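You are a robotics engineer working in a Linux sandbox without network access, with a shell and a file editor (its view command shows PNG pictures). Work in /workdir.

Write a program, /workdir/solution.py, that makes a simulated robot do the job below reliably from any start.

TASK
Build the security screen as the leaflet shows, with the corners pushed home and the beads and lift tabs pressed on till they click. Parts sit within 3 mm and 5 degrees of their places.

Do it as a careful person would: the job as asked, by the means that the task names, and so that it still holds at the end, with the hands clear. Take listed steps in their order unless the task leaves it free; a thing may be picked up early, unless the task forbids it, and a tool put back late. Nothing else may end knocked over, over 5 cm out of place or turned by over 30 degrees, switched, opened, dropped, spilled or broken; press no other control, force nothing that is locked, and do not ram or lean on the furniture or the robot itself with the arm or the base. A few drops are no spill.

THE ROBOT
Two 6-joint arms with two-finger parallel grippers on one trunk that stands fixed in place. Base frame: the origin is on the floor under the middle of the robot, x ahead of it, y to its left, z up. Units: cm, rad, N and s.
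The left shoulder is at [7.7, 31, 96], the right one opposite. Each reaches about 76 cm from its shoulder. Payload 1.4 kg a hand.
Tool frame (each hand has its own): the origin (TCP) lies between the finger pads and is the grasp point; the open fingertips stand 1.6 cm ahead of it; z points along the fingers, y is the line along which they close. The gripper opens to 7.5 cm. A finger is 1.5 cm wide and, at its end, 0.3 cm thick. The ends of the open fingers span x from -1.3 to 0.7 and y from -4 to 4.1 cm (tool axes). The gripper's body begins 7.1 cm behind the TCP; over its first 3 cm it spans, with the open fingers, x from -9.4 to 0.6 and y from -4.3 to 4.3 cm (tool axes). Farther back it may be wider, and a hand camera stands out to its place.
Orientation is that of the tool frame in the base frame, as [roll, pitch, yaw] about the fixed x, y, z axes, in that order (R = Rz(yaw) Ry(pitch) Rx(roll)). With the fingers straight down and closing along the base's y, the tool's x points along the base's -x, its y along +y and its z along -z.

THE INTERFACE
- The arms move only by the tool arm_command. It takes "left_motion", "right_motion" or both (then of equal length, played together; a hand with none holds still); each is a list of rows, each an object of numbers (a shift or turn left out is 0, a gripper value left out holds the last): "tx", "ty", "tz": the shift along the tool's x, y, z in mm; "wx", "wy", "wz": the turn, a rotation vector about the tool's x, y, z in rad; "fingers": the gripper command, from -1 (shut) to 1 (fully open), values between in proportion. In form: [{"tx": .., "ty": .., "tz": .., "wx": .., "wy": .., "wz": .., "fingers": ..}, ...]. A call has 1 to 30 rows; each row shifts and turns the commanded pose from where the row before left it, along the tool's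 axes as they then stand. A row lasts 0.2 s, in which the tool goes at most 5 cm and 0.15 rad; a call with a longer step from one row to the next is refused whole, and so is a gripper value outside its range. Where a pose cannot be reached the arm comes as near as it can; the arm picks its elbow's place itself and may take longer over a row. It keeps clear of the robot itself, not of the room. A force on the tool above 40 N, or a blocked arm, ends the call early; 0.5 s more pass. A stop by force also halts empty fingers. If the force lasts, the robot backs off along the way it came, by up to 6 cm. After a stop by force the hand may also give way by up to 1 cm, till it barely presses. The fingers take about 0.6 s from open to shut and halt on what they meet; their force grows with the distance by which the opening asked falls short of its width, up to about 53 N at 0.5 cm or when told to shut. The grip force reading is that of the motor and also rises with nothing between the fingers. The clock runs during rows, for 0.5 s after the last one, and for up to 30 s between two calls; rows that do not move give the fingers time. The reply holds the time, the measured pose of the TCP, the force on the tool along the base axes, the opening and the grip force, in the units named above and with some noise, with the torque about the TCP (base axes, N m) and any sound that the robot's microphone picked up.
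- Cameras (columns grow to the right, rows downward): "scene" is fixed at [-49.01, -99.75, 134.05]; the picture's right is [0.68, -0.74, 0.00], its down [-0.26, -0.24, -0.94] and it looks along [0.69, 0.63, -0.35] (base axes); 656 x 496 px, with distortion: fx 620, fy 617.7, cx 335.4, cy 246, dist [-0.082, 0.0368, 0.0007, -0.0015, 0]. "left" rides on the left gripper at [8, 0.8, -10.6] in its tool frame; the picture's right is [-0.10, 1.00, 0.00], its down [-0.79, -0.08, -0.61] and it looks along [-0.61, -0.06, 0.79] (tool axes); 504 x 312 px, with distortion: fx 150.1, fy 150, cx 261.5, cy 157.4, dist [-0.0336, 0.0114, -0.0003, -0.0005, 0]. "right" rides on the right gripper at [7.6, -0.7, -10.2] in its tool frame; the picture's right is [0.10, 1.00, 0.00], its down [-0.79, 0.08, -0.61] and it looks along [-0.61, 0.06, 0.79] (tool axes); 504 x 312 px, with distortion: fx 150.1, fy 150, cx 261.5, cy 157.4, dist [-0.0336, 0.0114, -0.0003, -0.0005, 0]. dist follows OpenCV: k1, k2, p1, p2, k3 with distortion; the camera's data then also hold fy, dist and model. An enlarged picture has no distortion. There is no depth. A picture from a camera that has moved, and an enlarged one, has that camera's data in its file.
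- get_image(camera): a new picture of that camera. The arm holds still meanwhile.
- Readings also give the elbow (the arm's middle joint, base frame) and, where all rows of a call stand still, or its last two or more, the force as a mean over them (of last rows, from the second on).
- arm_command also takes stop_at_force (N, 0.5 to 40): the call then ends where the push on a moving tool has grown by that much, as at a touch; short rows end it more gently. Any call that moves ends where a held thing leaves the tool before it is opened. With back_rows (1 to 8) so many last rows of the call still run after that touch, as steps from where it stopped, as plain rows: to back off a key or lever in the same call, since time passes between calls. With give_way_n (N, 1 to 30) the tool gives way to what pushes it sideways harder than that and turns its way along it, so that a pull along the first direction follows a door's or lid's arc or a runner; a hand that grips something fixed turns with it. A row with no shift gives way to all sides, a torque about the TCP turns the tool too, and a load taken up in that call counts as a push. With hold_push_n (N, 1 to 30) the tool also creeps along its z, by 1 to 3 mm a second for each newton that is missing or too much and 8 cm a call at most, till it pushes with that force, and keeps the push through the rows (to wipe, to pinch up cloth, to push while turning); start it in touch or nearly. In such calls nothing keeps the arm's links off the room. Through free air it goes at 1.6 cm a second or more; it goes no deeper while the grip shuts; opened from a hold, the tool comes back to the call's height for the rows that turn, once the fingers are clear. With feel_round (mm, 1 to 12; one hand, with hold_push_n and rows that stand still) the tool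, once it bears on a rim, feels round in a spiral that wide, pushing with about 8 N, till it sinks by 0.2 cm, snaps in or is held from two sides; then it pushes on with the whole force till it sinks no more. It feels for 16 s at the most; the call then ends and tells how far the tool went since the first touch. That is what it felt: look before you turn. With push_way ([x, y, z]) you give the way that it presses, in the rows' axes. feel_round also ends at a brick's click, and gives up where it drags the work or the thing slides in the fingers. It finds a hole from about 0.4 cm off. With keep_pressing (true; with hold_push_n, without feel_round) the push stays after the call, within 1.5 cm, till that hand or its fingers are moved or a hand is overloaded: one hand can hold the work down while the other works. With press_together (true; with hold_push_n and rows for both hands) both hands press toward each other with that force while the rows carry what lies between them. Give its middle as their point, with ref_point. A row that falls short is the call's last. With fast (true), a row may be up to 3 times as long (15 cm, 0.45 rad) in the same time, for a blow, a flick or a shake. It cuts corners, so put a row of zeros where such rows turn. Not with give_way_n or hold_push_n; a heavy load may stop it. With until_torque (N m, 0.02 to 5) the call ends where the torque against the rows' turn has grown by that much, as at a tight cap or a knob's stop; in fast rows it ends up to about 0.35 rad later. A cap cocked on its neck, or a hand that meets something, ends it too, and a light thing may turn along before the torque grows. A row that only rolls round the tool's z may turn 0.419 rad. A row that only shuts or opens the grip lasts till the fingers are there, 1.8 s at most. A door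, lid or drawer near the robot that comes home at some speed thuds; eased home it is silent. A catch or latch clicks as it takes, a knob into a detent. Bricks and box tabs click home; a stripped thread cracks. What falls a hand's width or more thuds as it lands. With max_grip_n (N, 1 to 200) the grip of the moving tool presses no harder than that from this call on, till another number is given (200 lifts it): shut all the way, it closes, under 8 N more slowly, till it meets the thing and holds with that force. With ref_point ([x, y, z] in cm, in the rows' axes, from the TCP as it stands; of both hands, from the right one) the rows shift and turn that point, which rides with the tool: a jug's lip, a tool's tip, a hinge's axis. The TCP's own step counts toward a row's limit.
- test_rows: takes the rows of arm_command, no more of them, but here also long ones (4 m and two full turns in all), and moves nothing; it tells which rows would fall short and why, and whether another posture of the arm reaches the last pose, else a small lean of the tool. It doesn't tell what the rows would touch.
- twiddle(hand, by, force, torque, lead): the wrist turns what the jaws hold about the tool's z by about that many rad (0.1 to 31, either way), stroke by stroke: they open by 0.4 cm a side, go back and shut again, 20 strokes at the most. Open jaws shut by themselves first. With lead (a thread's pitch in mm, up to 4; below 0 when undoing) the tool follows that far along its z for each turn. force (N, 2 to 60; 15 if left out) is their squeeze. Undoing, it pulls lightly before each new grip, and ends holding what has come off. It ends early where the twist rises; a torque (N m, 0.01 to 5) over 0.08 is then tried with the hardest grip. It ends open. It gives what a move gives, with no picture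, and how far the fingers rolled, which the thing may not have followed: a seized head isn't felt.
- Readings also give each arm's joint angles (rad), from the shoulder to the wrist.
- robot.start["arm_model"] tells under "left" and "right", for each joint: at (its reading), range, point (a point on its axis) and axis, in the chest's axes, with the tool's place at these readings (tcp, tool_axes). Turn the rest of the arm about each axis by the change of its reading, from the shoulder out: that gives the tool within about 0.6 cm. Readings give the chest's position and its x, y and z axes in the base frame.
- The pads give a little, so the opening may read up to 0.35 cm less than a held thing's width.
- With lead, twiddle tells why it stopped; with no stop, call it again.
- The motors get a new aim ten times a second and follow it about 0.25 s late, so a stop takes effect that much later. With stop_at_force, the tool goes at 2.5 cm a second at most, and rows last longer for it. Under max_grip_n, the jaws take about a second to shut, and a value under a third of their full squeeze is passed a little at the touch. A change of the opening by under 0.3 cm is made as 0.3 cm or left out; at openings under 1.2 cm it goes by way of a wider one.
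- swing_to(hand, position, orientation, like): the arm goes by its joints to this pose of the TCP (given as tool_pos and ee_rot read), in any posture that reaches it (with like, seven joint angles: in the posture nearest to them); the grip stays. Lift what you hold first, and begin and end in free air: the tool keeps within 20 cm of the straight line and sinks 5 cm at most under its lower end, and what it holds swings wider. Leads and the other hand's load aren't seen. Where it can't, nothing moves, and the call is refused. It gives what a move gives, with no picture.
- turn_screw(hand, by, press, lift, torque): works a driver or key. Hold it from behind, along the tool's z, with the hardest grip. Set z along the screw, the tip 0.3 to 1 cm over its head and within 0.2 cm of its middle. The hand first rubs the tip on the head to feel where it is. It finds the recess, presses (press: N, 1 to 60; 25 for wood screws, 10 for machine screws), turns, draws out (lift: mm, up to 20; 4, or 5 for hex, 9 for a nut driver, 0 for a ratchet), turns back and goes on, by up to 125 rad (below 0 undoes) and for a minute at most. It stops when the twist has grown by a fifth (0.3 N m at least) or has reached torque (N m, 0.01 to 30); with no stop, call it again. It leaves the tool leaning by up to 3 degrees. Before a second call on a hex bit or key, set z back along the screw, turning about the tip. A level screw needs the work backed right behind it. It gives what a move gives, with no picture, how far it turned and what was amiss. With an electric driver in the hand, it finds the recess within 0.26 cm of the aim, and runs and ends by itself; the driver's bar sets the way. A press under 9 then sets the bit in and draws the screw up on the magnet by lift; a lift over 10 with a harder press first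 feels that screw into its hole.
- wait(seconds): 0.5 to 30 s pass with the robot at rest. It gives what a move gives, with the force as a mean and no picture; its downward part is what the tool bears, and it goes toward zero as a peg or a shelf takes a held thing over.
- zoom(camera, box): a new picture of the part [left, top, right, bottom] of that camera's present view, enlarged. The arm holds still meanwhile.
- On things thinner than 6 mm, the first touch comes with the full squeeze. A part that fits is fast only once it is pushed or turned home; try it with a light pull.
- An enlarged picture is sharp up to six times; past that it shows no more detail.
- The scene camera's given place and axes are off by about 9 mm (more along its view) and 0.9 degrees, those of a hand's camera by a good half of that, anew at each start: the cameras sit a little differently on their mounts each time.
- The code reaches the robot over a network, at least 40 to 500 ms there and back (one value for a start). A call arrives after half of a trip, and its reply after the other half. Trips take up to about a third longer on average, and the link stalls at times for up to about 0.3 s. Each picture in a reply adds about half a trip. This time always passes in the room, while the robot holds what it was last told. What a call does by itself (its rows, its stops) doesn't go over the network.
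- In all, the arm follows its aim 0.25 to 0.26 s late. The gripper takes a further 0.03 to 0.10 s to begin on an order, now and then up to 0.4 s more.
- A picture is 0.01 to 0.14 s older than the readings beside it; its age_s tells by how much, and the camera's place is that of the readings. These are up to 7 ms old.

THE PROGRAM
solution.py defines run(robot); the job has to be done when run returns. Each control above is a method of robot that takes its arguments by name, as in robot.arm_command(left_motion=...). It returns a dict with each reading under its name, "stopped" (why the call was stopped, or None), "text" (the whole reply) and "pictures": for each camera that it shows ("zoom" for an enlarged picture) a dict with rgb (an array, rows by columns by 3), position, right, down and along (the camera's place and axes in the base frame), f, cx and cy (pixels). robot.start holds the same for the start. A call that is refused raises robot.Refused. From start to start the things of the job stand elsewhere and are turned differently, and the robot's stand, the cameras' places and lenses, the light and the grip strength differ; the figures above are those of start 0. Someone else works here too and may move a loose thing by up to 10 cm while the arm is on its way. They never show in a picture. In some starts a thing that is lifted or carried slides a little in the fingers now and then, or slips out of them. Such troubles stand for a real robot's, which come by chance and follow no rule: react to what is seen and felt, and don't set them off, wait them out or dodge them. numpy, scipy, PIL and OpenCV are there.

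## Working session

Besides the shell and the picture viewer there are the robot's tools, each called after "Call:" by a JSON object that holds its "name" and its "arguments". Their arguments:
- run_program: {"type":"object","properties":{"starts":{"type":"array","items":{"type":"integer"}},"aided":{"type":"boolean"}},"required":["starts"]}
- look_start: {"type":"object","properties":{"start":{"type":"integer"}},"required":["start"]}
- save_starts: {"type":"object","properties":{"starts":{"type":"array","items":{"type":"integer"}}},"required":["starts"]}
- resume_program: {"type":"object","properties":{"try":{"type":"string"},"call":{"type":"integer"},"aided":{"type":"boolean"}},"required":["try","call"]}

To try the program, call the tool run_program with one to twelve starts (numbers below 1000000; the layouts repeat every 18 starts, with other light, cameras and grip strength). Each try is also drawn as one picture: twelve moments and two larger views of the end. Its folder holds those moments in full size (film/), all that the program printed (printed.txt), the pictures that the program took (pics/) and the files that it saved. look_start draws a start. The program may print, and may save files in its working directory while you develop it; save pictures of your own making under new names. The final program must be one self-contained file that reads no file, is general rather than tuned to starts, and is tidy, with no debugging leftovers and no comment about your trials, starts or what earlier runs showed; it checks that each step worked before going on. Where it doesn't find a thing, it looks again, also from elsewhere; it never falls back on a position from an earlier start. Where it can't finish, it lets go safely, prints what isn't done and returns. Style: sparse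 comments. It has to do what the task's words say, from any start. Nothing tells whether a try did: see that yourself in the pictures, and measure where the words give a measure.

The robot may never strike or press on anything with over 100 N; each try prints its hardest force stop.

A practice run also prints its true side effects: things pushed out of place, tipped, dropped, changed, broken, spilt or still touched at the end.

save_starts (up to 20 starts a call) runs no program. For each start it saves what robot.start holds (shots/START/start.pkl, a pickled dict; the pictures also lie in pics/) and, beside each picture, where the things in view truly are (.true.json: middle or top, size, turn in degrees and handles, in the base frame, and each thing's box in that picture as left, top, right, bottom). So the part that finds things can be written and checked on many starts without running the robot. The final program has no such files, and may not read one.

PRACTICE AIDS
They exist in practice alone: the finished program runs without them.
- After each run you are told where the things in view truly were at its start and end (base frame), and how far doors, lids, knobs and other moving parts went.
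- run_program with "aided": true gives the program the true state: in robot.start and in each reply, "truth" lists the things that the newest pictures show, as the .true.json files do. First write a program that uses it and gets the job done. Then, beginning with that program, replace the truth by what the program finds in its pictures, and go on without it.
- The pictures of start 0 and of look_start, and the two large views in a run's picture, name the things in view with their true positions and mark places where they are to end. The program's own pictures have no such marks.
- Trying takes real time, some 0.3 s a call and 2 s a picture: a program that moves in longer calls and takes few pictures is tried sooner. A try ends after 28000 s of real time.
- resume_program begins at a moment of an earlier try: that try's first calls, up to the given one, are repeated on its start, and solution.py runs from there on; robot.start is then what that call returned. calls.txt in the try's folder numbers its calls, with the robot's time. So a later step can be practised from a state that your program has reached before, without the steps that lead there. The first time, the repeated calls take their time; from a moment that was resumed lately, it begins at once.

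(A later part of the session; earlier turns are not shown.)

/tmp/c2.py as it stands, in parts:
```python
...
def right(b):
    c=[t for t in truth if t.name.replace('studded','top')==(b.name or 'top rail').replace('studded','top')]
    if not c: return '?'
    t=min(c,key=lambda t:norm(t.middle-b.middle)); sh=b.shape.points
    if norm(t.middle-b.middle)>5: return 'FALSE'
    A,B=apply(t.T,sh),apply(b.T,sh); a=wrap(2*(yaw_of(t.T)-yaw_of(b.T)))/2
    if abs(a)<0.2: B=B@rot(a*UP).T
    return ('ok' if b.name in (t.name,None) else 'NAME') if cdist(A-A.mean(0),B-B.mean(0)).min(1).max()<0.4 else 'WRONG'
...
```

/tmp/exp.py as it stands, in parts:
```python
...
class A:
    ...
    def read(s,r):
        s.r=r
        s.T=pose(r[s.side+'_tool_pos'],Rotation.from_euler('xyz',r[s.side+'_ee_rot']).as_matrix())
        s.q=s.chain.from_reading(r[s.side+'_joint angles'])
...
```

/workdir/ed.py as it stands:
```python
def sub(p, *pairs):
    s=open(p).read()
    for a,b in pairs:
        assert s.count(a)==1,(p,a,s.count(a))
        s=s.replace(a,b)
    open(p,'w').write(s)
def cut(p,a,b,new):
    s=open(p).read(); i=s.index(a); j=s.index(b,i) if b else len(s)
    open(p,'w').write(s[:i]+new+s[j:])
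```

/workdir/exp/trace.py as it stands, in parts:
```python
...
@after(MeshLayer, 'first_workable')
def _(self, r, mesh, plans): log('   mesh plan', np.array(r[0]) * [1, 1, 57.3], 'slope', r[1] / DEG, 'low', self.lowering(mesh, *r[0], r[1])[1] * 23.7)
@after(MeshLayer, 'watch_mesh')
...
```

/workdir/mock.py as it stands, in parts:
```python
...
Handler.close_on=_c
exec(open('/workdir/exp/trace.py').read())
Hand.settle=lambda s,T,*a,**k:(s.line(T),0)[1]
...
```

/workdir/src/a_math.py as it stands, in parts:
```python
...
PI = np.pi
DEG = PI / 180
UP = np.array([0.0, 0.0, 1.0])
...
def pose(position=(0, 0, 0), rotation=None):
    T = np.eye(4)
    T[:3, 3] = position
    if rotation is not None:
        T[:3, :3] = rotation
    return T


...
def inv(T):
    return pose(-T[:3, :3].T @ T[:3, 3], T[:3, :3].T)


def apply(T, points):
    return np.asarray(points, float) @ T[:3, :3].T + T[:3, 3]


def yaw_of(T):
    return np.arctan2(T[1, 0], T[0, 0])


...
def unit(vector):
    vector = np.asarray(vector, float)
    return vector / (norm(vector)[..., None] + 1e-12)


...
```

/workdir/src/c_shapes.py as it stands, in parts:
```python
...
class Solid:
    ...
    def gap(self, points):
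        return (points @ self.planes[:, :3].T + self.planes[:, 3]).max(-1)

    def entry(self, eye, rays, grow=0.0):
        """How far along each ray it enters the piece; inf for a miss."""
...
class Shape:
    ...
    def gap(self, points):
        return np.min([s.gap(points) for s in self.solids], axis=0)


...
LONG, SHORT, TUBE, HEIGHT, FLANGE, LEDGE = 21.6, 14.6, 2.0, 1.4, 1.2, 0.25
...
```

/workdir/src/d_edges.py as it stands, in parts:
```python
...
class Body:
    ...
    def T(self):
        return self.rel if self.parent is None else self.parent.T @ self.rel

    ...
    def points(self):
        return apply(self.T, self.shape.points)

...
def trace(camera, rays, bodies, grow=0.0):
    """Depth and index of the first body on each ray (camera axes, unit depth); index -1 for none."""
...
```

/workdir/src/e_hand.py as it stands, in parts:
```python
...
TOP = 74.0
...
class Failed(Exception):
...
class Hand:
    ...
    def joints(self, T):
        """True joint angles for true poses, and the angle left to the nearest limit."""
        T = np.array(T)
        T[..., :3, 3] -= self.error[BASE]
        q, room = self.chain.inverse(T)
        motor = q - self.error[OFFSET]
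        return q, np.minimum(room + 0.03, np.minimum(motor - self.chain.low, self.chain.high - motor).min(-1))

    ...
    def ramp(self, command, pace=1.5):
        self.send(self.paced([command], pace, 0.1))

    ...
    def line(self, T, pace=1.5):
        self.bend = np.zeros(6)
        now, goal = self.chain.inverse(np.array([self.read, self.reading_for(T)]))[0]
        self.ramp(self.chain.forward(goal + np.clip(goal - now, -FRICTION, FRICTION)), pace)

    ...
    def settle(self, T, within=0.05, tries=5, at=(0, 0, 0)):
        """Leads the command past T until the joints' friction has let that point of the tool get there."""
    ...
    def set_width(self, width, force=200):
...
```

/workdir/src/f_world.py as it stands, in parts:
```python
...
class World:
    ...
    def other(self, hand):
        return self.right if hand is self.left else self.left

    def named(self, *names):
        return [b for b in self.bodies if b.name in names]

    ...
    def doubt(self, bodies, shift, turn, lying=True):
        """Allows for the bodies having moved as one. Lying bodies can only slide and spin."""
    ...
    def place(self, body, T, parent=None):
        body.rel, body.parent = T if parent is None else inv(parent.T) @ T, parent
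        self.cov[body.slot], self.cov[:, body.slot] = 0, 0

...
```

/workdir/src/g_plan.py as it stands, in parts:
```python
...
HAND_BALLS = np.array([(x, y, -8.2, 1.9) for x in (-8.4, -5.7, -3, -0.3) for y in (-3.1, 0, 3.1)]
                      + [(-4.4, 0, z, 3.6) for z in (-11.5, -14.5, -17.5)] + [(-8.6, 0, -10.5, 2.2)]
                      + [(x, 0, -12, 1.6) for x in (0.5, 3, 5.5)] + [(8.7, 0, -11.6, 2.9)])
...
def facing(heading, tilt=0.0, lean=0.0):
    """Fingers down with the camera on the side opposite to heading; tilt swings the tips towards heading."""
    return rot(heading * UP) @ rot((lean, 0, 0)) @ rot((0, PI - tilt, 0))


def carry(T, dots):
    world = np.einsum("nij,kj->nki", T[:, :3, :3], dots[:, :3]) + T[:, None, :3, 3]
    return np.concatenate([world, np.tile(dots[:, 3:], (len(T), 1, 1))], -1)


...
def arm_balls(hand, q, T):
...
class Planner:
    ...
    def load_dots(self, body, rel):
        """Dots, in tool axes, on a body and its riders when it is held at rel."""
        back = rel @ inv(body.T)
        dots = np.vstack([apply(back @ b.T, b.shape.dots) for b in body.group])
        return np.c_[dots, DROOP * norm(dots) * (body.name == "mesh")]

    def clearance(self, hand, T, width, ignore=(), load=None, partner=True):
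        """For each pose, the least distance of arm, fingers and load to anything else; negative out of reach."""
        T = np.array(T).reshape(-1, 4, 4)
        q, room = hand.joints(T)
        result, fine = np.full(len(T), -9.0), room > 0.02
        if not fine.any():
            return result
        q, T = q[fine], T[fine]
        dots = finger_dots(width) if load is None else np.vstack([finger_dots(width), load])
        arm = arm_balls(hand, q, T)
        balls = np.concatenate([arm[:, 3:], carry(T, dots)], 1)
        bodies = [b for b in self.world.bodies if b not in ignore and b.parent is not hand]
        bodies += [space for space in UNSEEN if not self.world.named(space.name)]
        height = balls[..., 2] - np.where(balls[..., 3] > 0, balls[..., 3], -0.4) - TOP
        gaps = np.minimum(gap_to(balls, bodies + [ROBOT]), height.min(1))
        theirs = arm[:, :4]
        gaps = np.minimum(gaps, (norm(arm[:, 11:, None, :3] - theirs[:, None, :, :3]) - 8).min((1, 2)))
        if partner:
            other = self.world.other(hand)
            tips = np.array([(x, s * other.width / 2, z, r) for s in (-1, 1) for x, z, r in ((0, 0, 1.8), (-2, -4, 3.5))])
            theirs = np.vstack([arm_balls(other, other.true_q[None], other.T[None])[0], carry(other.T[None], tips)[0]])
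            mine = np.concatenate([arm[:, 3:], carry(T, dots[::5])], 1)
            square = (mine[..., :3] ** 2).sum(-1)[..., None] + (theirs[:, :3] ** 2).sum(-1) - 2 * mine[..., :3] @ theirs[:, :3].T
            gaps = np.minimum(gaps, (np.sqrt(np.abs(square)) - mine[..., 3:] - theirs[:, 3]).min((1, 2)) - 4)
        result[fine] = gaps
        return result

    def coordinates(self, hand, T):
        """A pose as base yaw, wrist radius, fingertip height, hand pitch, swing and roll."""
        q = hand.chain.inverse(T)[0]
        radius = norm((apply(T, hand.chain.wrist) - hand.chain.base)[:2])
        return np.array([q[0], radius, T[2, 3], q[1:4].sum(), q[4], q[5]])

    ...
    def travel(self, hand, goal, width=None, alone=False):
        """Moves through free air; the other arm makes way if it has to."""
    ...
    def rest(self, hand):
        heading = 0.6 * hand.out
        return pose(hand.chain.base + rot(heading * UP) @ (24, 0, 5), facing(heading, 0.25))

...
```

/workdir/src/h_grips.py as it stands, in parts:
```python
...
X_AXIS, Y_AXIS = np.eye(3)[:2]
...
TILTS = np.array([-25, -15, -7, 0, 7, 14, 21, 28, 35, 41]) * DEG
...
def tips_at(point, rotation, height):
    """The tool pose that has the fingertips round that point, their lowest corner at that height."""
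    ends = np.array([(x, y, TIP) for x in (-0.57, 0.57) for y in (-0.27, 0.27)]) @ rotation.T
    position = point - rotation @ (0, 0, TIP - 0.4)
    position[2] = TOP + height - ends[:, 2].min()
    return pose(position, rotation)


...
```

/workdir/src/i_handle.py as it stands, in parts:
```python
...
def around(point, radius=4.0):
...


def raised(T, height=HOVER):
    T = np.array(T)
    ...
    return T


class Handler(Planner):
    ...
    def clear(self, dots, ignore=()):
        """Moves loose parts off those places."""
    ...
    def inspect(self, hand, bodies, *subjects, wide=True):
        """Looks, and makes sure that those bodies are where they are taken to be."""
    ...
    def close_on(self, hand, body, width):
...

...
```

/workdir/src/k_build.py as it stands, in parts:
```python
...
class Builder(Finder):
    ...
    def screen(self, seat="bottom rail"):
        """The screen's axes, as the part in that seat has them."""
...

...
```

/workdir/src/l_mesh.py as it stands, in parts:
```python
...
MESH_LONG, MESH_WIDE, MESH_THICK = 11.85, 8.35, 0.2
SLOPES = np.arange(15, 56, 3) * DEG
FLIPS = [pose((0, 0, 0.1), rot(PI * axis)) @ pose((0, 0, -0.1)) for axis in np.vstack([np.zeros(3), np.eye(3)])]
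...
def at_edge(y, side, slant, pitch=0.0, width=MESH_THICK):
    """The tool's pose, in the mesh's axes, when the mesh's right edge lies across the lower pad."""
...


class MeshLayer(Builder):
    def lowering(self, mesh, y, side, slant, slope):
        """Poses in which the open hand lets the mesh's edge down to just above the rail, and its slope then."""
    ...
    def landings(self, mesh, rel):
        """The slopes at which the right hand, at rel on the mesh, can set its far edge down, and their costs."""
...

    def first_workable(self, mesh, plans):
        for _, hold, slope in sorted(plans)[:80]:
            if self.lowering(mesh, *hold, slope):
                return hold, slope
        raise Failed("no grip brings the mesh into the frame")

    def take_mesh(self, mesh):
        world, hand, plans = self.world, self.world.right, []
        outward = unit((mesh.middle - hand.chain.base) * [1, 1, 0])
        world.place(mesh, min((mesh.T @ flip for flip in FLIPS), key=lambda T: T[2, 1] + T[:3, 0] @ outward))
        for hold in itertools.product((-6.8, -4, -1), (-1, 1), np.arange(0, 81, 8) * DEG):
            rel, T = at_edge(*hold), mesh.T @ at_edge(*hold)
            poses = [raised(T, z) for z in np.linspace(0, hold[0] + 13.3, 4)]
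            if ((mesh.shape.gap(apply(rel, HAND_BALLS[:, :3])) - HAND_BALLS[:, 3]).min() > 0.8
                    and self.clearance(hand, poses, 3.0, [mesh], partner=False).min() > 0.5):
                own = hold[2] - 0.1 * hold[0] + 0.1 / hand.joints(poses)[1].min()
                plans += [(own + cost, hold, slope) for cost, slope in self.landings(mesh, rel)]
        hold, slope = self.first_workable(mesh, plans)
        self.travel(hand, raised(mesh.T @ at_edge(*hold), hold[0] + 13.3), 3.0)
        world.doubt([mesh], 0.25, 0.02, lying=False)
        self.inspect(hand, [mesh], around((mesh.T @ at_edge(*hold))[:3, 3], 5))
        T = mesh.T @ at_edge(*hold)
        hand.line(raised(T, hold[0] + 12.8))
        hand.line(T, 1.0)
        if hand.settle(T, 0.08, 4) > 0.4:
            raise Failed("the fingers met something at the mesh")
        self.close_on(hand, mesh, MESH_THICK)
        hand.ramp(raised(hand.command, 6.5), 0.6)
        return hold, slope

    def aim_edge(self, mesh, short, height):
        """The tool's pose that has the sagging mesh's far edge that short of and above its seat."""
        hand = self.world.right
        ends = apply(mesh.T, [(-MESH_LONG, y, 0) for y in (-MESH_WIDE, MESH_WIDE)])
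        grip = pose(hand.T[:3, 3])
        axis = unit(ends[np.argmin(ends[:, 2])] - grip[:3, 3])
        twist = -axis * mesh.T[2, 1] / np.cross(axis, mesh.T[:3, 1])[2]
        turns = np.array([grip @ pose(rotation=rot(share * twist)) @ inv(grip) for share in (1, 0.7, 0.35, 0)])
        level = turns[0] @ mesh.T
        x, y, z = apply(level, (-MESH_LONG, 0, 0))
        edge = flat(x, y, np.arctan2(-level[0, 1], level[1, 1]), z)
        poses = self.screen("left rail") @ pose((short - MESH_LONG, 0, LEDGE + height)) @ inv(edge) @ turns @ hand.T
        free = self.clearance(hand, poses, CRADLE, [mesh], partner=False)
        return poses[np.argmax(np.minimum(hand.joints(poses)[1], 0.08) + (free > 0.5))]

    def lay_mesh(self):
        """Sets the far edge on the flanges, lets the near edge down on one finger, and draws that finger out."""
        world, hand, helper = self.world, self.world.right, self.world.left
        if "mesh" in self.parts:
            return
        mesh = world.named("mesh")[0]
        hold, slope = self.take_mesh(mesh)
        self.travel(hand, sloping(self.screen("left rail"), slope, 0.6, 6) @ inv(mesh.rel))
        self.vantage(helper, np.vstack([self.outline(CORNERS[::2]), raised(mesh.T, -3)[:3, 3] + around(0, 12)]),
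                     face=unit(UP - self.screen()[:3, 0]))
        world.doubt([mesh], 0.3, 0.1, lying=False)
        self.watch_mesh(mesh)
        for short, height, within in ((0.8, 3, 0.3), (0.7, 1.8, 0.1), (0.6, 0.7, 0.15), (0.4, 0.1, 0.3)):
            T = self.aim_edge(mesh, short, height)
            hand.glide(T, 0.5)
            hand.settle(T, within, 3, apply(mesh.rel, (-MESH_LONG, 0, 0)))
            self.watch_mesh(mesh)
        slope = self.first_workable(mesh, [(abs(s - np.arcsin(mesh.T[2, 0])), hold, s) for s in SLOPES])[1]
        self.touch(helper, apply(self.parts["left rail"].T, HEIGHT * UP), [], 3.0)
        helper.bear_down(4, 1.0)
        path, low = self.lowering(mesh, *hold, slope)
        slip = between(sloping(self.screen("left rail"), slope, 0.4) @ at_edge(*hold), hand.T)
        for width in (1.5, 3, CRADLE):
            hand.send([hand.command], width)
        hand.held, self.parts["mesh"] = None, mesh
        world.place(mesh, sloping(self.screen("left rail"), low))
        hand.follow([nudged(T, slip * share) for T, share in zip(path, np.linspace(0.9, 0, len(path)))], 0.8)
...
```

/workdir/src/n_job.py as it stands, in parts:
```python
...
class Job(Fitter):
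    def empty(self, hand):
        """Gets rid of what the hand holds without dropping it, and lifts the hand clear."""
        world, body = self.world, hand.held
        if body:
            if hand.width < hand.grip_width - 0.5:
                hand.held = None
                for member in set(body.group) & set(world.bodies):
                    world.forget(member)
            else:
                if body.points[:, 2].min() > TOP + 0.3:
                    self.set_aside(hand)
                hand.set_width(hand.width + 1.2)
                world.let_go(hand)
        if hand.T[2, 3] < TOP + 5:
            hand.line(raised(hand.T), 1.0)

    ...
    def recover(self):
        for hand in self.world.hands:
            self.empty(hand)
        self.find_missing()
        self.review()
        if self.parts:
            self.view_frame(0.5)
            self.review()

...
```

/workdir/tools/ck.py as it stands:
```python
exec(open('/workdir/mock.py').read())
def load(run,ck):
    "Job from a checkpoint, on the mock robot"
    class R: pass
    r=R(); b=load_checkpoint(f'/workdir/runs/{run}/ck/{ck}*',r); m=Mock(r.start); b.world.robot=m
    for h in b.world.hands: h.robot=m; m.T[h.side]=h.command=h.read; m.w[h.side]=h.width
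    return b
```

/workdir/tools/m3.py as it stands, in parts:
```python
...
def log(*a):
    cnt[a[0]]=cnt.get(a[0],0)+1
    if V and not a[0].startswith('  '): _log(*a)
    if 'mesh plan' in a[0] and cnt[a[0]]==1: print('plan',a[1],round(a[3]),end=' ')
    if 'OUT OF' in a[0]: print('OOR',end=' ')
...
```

```bash
cd /workdir && sed -i 's/m.w\[h.side\]=h.width/m.w[h.side]=h.width; h.clicked=h.swaying=False/' tools/ck.py; (timeout 570 python3 tools/m3.py 025_start{38,39,40} 2>&1 | tail -12 > /tmp/o1 &  timeout 570 python3 tools/m3.py 025_start{41,42,44} 2>&1 | tail -12 > /tmp/o2; wait); cat /tmp/o1 /tmp/o2 | cut -c1-500
```

```text
025_start38 [35.  2.]  plan [-6.8 -1.  40. ] 33 | F 10 the fingertips don't reach the place to press RF there is no place for the mesh | F 10 no free way for the right arm RF there is no place for the mesh | F 10 no free way for the right arm RF there is no place for the mesh | F 10 no free way for the right arm RF there is no place for the mesh | F 10 no free way for the right arm RF there is no place for the mesh | F 10 no free way for the right arm RF there is no place for the mesh | F 10 no 
025_start39 [35.  7.] NO LEAFLET | F 0 no free way for the left arm | F 7 the corner could not be gripped where it lay | F 7 the corner could not be gripped where it lay | F 7 the corner could not be gripped where it lay | F 7 the corner could not be gripped where it lay | F 7 the corner could not be gripped where it lay | F 7 the corner could not be gripped where it lay | F 7 the corner could not be gripped where it lay => step 7 t 427 cpu 6 relays 12 standups 0
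025_start40 [35.  2.]  plan [-4. -1. 40.] 27 | F 10 the fingertips don't reach the place to press RF there is no place for the mesh | F 10 no free way for the right arm RF there is no place for the mesh | F 10 no free way for the right arm RF there is no place for the mesh | F 10 no free way for the right arm RF there is no place for the mesh | F 10 no free way for the right arm RF there is no place for the mesh | F 10 no free way for the right arm RF there is no place for the mesh | F 10 no fre
025_start41 [35. 12.]  plan [-6.8 -1.  40. ] 36 | F 10 no free way for the right arm | F 10 no free way for the right arm => step 20 t 1037 cpu 10 relays 7 standups 2
025_start42 [35. -8.]  | F 5 the top rail could not be gripped where it lay plan [-1. -1. 16.] 18 => step 20 t 1019 cpu 9 relays 10 standups 2
025_start44 [40. -8.]  | F 5 the top rail could not be gripped where it lay plan [-1. -1. 16.] 18 => step 20 t 961 cpu 8 relays 8 standups 2
```

```bash
cd /workdir && cat > /tmp/a.py <<'E'
exec(open('/workdir/tools/ck.py').read())
log=lambda *a:None
for run,ck in (('025_start40','0714'),('025_start41','0671_s')):
  b=load(run,ck); w=b.world; hand=w.left
  def touch(hand, point, ignore, width=0.3):
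    headings = yaw_of(b.screen()) + np.arange(4) * PI / 2
    poses = np.array([tips_at(point, facing(heading, tilt), point[2] - TOP) for heading in headings for tilt in TILTS[2:8]])
    print(point,w.right.T[:3,3])
    for ig,p in (([],True),([],False),(w.named('mesh'),False)): print(b.clearance(hand,poses,width,ig,partner=p).round(1))
    return Job.touch(b,hand,point,ignore,width)
  b.touch=touch
  try: b.lay_mesh()
  except Failed: traceback.print_exc(limit=-3)
E
python3 /tmp/a.py
```

```text
[39.1  44.18 75.4 ] [35.37 23.08 85.76]
[-0.  -0.  -0.  -0.  -9.  -9.  -0.4 -0.4 -0.4 -0.4 -0.4 -0.4 -0.  -0.  -0.  -0.  -0.5 -2.4 -9.  -9.  -9.  -9.  -9.  -9. ]
[-0.  -0.  -0.  -0.  -9.  -9.  -0.4 -0.4 -0.4 -0.4 -0.4 -0.4 -0.  -0.  -0.  -0.  -0.5 -2.4 -9.  -9.  -9.  -9.  -9.  -9. ]
[-0.  -0.  -0.  -0.  -9.  -9.   0.5  0.5  0.5  0.5  0.5  0.5 -0.  -0.  -0.  -0.  -0.  -0.  -9.  -9.  -9.  -9.  -9.  -9. ]Traceback (most recent call last):
  File "/tmp/a.py", line 10, in touch
    return Job.touch(b,hand,point,ignore,width)
           ~~~~~~~~~^^^^^^^^^^^^^^^^^^^^^^^^^^^
  File "<string>", line 16, in g
  File "/workdir/src/l_mesh.py", line 191, in touch
    raise Failed("the fingertips don't reach the place to press")
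Failed: the fingertips don't reach the place to press
Traceback (most recent call last):
  File "/tmp/a.py", line 12, in <module>
    try: b.lay_mesh()
         ~~~~~~~~~~^^
  File "/workdir/src/l_mesh.py", line 97, in lay_mesh
    self.travel(hand, sloping(self.screen("left rail"), slope, 0.6, 6) @ inv(mesh.rel))
    ~~~~~~~~~~~^^^^^^^^^^^^^^^^^^^^^^^^^^^^^^^^^^^^^^^^^^^^^^^^^^^^^^^^^^^^^^^^^^^^^^^^
  File "/workdir/src/g_plan.py", line 156, in travel
    raise Failed("no free way for the %s arm" % hand.side)
Failed: no free way for the right arm
```

```bash
cd /workdir && python3 - <<'E'
exec(open('ed.py').read())
sub('src/l_mesh.py',("""apply(self.parts["left rail"].T, HEIGHT * UP), [], 3.0)""","""apply(self.parts["left rail"].T, (0, -0.2, HEIGHT)), list(self.parts.values()))"""))
E
cat > /tmp/a.py <<'E'
exec(open('/workdir/tools/ck.py').read())
log=lambda *a:None
for run,ck in (('025_start40','0714'),('025_start41','0671_s')):
  b=load(run,ck); w=b.world
  def route(hand,goal,width,partner=True):
    r=Job.route(b,hand,goal,width,partner)
    if r is None:
      load_=b.load_dots(hand.held, hand.held.rel)
      print(w.left.T[:3,3],[b.clearance(hand,[hand.T,goal],width,load=l,partner=p) for l,p in ((load_,True),(load_,False),(None,False))],b.coordinates(hand,hand.T),b.coordinates(hand,goal))
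    return r
  b.route=route
  try: b.lay_mesh(); print('ok')
  except Failed: traceback.print_exc(limit=-1)
E
python3 /tmp/a.py
```

```text
ok
[43.82 41.34 93.15] [array([-0.1 , -8.58]), array([-0.1 ,  0.83]), array([0.87, 1.55])] [-0.27 15.52 95.41  2.47 -0.31 -0.39] [ 1.36 58.07 92.73  2.05  0.65 -1.72]
[ 25.8   43.53 101.02] [array([-0.1 , -3.97]), array([-0.1 ,  0.83]), array([0.87, 1.55])] [-0.27 15.52 95.41  2.47 -0.31 -0.39] [ 1.36 58.07 92.73  2.05  0.65 -1.72]Traceback (most recent call last):
  File "/workdir/src/g_plan.py", line 156, in travel
    raise Failed("no free way for the %s arm" % hand.side)
Failed: no free way for the right arm
```

```bash
cd /workdir && sed -i 's/heading = 0.6 \* hand.out/heading = 1.15 * hand.out/' src/g_plan.py && (timeout 570 python3 tools/m3.py 025_start{38,40} 2>&1 | tail -12 > /tmp/o1 &  timeout 570 python3 tools/m3.py 025_start{41,42} 2>&1 | tail -12 > /tmp/o2; wait); cat /tmp/o1 /tmp/o2 | cut -c1-300
```

```text
025_start38 [35.  2.]  plan [-6.8 -1.  40. ] 33 => step 20 t 852 cpu 7 relays 4 standups 2
025_start40 [35.  2.]  plan [-4. -1. 40.] 27 => step 20 t 1054 cpu 9 relays 9 standups 2
025_start41 [35. 12.]  plan [-6.8 -1.  40. ] 36 | F 10 no free way for the right arm | F 10 no free way for the right arm => step 20 t 1051 cpu 10 relays 7 standups 2
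025_start42 [35. -8.]  | F 5 the top rail could not be gripped where it lay plan [-1. -1. 16.] 18 => step 20 t 1079 cpu 10 relays 10 standups 2
```

```bash
cd /workdir && sed -i "s/(('025_start40','0714'),('025_start41','0671_s'))/(('025_start41','0671_s'),)/" /tmp/a.py && python3 /tmp/a.py
```

```text
[43.82 41.34 93.15] [array([-0.1 , -8.58]), array([-0.1 ,  0.83]), array([0.87, 1.55])] [-0.27 15.52 95.41  2.47 -0.31 -0.39] [ 1.36 58.07 92.73  2.05  0.65 -1.72]
[ 15.79  51.88 101.02] [array([-0.1 , -3.69]), array([-0.1 ,  0.83]), array([0.87, 1.55])] [-0.27 15.52 95.41  2.47 -0.31 -0.39] [ 1.36 58.07 92.73  2.05  0.65 -1.72]Traceback (most recent call last):
  File "/workdir/src/g_plan.py", line 156, in travel
    raise Failed("no free way for the %s arm" % hand.side)
Failed: no free way for the right arm
```

```bash
cd /workdir && cat > /tmp/e.py <<'E'
exec(open('ed.py').read())
cut('src/g_plan.py','        if partner:\n','        result[fine]','''        other = self.world.other(hand)
        theirs = np.array([(*other.chain.base + (2, 0, 2), 5.5)])
        if partner:
            tips = np.array([(x, s * other.width / 2, z, r) for s in (-1, 1) for x, z, r in ((0, 0, 1.8), (-2, -4, 3.5))])
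            theirs = np.vstack([arm_balls(other, other.true_q[None], other.T[None])[0], carry(other.T[None], tips)[0]])
        mine = np.concatenate([arm[:, 3:], carry(T, dots[::5] * [1, 1, 1, 0])], 1).reshape(-1, 4)
        apart = cdist(mine[:, :3], theirs[:, :3]) - mine[:, 3:] - theirs[:, 3]
        gaps = np.minimum(gaps, apart.reshape(len(T), -1).min(1) - 4)
''')
cut('src/l_mesh.py','    def first_workable','    def aim_edge','''    def first_workable(self, mesh, plans):
        for cost, hold, slope in sorted(plans)[:80]:
            if self.lowering(mesh, *hold, slope):
                return cost, hold, slope
        return np.inf, None, None

    def holds(self, mesh, shifts):
        """The holds, with their costs, that the right hand can take on the mesh at those places along the slot."""
        hand, found = self.world.right, []
        for hold in itertools.product((-6.8, -4, -1), (-1, 1), np.arange(0, 81, 8) * DEG):
            rel = at_edge(*hold)
            poses = [raised(mesh.T @ pose(-shift * X_AXIS) @ rel, z) for shift in shifts for z in np.linspace(0, hold[0] + 13.3, 4)]
            if ((mesh.shape.gap(apply(rel, HAND_BALLS[:, :3])) - HAND_BALLS[:, 3]).min() > 0.8
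                    and self.clearance(hand, poses, 3.0, [mesh], partner=False).min() > 0.5):
                found.append((hold[2] - 0.1 * hold[0] + 0.1 / hand.joints(poses)[1].min(), hold))
        return found

    def grip_mesh(self, mesh, hold):
        hand = self.world.right
        self.travel(hand, raised(mesh.T @ at_edge(*hold), hold[0] + 13.3), 3.0)
        self.world.doubt([mesh], 0.25, 0.02, lying=False)
        self.inspect(hand, [mesh], around((mesh.T @ at_edge(*hold))[:3, 3], 5))
        T = mesh.T @ at_edge(*hold)
        hand.line(raised(T, hold[0] + 12.8))
        hand.line(T, 1.0)
        if hand.settle(T, 0.08, 4) > 0.4:
            hand.line(raised(T, hold[0] + 13.3))
            raise Failed("the fingers met something at the mesh")
        self.close_on(hand, mesh, MESH_THICK)

    def take_mesh(self, mesh):
        """Lifts the mesh out by its near edge; one that stands too near is first moved along its slot."""
        world, hand = self.world, self.world.right
        outward = unit((mesh.middle - hand.chain.base) * [1, 1, 0])
        world.place(mesh, min((mesh.T @ flip for flip in FLIPS), key=lambda T: T[2, 1] + T[:3, 0] @ outward))

        def plan(shift):
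            return self.first_workable(mesh, [(own + cost, hold, slope) for own, hold in self.holds(mesh, [shift])
                                              for cost, slope in self.landings(mesh, at_edge(*hold))])

        spare = 4.8 - apply(inv(mesh.T), world.named("stand")[0].middle)[0]
        cost, hold, slope = plan(0)
        if plan(spare)[0] + 1 < cost and (holds := self.holds(mesh, [0, spare])):
            goal = mesh.T @ pose(-spare * X_AXIS)
            self.grip_mesh(mesh, min(holds, key=lambda entry: entry[0] - 2 * entry[1][2])[1])
            T = goal @ inv(mesh.rel)
            for step in (raised(hand.T, 0.8), raised(T, 0.8), T):
                hand.line(step, 0.4)
            hand.set_width(3.0)
            hand.held = None
            world.place(mesh, mesh.T)
            hand.line(raised(hand.T, mesh.points[:, 2].max() + 4.5 - hand.T[2, 3]))
            cost, hold, slope = plan(0)
        if not hold:
            raise Failed("no grip brings the mesh into the frame")
        self.grip_mesh(mesh, hold)
        self.mesh_plan = hold, slope
        hand.ramp(raised(hand.command, 6.5), 0.6)

''')
sub('src/l_mesh.py',
("""        hold, slope = self.take_mesh(mesh)
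""","""        if not hand.held:
            self.take_mesh(mesh)
        hold, slope = self.mesh_plan
"""),
("for s in SLOPES])[1]","for s in SLOPES])[2]\n        if not slope:\n            raise Failed(\"the hand has no room to let the mesh down\")"))
sub('src/n_job.py',
("""            else:
                if body.points""","""            elif body.name == "mesh":
                hand.line(raised(hand.T, max(0, TOP + 7 - body.points[:, 2].min())), 0.6)
            else:
                if body.points"""),
("""        if self.parts:
            self.view_frame""","""        if self.parts and not self.world.right.held:
            self.view_frame"""),
("Gets rid of what the hand holds without dropping it, and lifts the hand clear.","Lays down what the hand holds, unless it is the mesh, and lifts the hand clear."))
sub('exp/trace.py',("def _(self, r, mesh, plans): log('   mesh plan', np.array(r[0]) * [1, 1, 57.3], 'slope', r[1] / DEG, 'low', self.lowering(mesh, *r[0], r[1])[1] * 23.7)",
"def _(self, r, mesh, plans): log('   mesh plan', np.array(r[1] or (0, 0, 0)) * [1, 1, 57.3], 'slope', (r[2] or 0) / DEG, 'cost %.1f' % r[0])"))
sub('tools/m3.py',(" and cnt[a[0]]==1: print('plan',a[1],round(a[3]),end=' ')",": print(a[1].round(),round(a[3]),a[4],end='; ')"))
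E
python3 /tmp/e.py; cat > tools/m3 <<'E'
#!/bin/bash
cd /workdir; a=(); b=(); i=0; for r in "$@"; do if ((i++%2)); then a+=($r); else b+=($r); fi; done
(timeout 570 python3 tools/m3.py "${a[@]}" 2>&1 | tail -14 > /tmp/o1 &  timeout 570 python3 tools/m3.py "${b[@]}" 2>&1 | tail -14 > /tmp/o2; wait); cat /tmp/o1 /tmp/o2 | sed -E 's/ +/ /g; s/could not be gripped where it lay/RAKE/g' | cut -c1-330
E
chmod +x tools/m3; tools/m3 025_start{38,40,41,42}
```

```text
025_start40 [35. 2.] [-4. -1. 40.] 27 cost 4.7; [-1. -1. 32.] 18 cost 3.5; [-1. -1. 32.] 18 cost 3.5; [-1. -1. 32.] 18 cost 0.0; => step 20 t 1050 cpu 9 relays 9 standups 2
025_start42 [35. -8.] | F 5 the top rail RAKE [-1. -1. 16.] 18 cost 3.1; [-1. -1. 16.] 18 cost 3.1; [-1. -1. 16.] 18 cost 0.0; => step 20 t 1079 cpu 10 relays 10 standups 2
025_start38 [35. 2.] [-7. -1. 40.] 33 cost 5.6; [-1. -1. 32.] 18 cost 3.6; [-1. -1. 32.] 18 cost 3.6; [-1. -1. 32.] 18 cost 0.0; => step 20 t 868 cpu 7 relays 4 standups 2
025_start41 [35. 12.] [0. 0. 0.] 0 cost inf; [0. 0. 0.] 0 cost inf; | F 10 no grip brings the mesh into the frame [0. 0. 0.] 0 cost inf; [0. 0. 0.] 0 cost inf; | F 10 no grip brings the mesh into the frame [0. 0. 0.] 0 cost inf; [0. 0. 0.] 0 cost inf; | F 10 no grip brings the mesh into the frame [0. 0. 0.] 0 cost inf; [0. 0. 0.
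```

```bash
cd /workdir && wc -l src/*.py && cat exp/steps.py && cat build.sh
```

```text
    81 src/a_math.py
    72 src/b_kin.py
   133 src/c_shapes.py
   182 src/d_edges.py
   212 src/e_hand.py
   251 src/f_world.py
   195 src/g_plan.py
    59 src/h_grips.py
   260 src/i_handle.py
   207 src/j_find.py
   272 src/k_build.py
   230 src/l_mesh.py
   139 src/m_trim.py
    76 src/n_job.py
  2369 total

def go(b, robot, first=0, last=99):
    fails = 0; i = first
    while i < min(last, len(b.steps())):
        f, *a = b.steps()[i]
        log('=== STEP', i, f.__name__, a, 'cpu %.0f' % time.process_time())
        try:
            b.find_missing(); f(*a); i += 1; report(b); checkpoint('s%d' % i, b, robot)
        except Failed as e:
            log('FAILED', e); print('FAILED', i, e); fails += 1; checkpoint('fail', b, robot)
            if 'click' in str(e): i += 1; continue
            if fails > 5 or i in (10, 11): return
            try: b.recover()
            except Failed as e: log('RECOVER FAILED', e); b.recover()
            log('seats', list(b.parts)); i = 0

def run(robot):
    cv2.setNumThreads(1)
    robot = Rec(robot); b = Job(World(robot))
    try:
        b.survey(); b.find_missing(); checkpoint('found', b, robot)
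        robot.get_image(camera='scene'); tell_truth(robot, *b.world.bodies)
        go(b, robot)
    except Exception: log(traceback.format_exc()); print(traceback.format_exc()[-300:]); checkpoint('crash', b, robot)
#!/bin/bash
# usage: build.sh [extra files...]   (no args: the final program)
cd /workdir && cat src/*.py "$@" > solution.py
```

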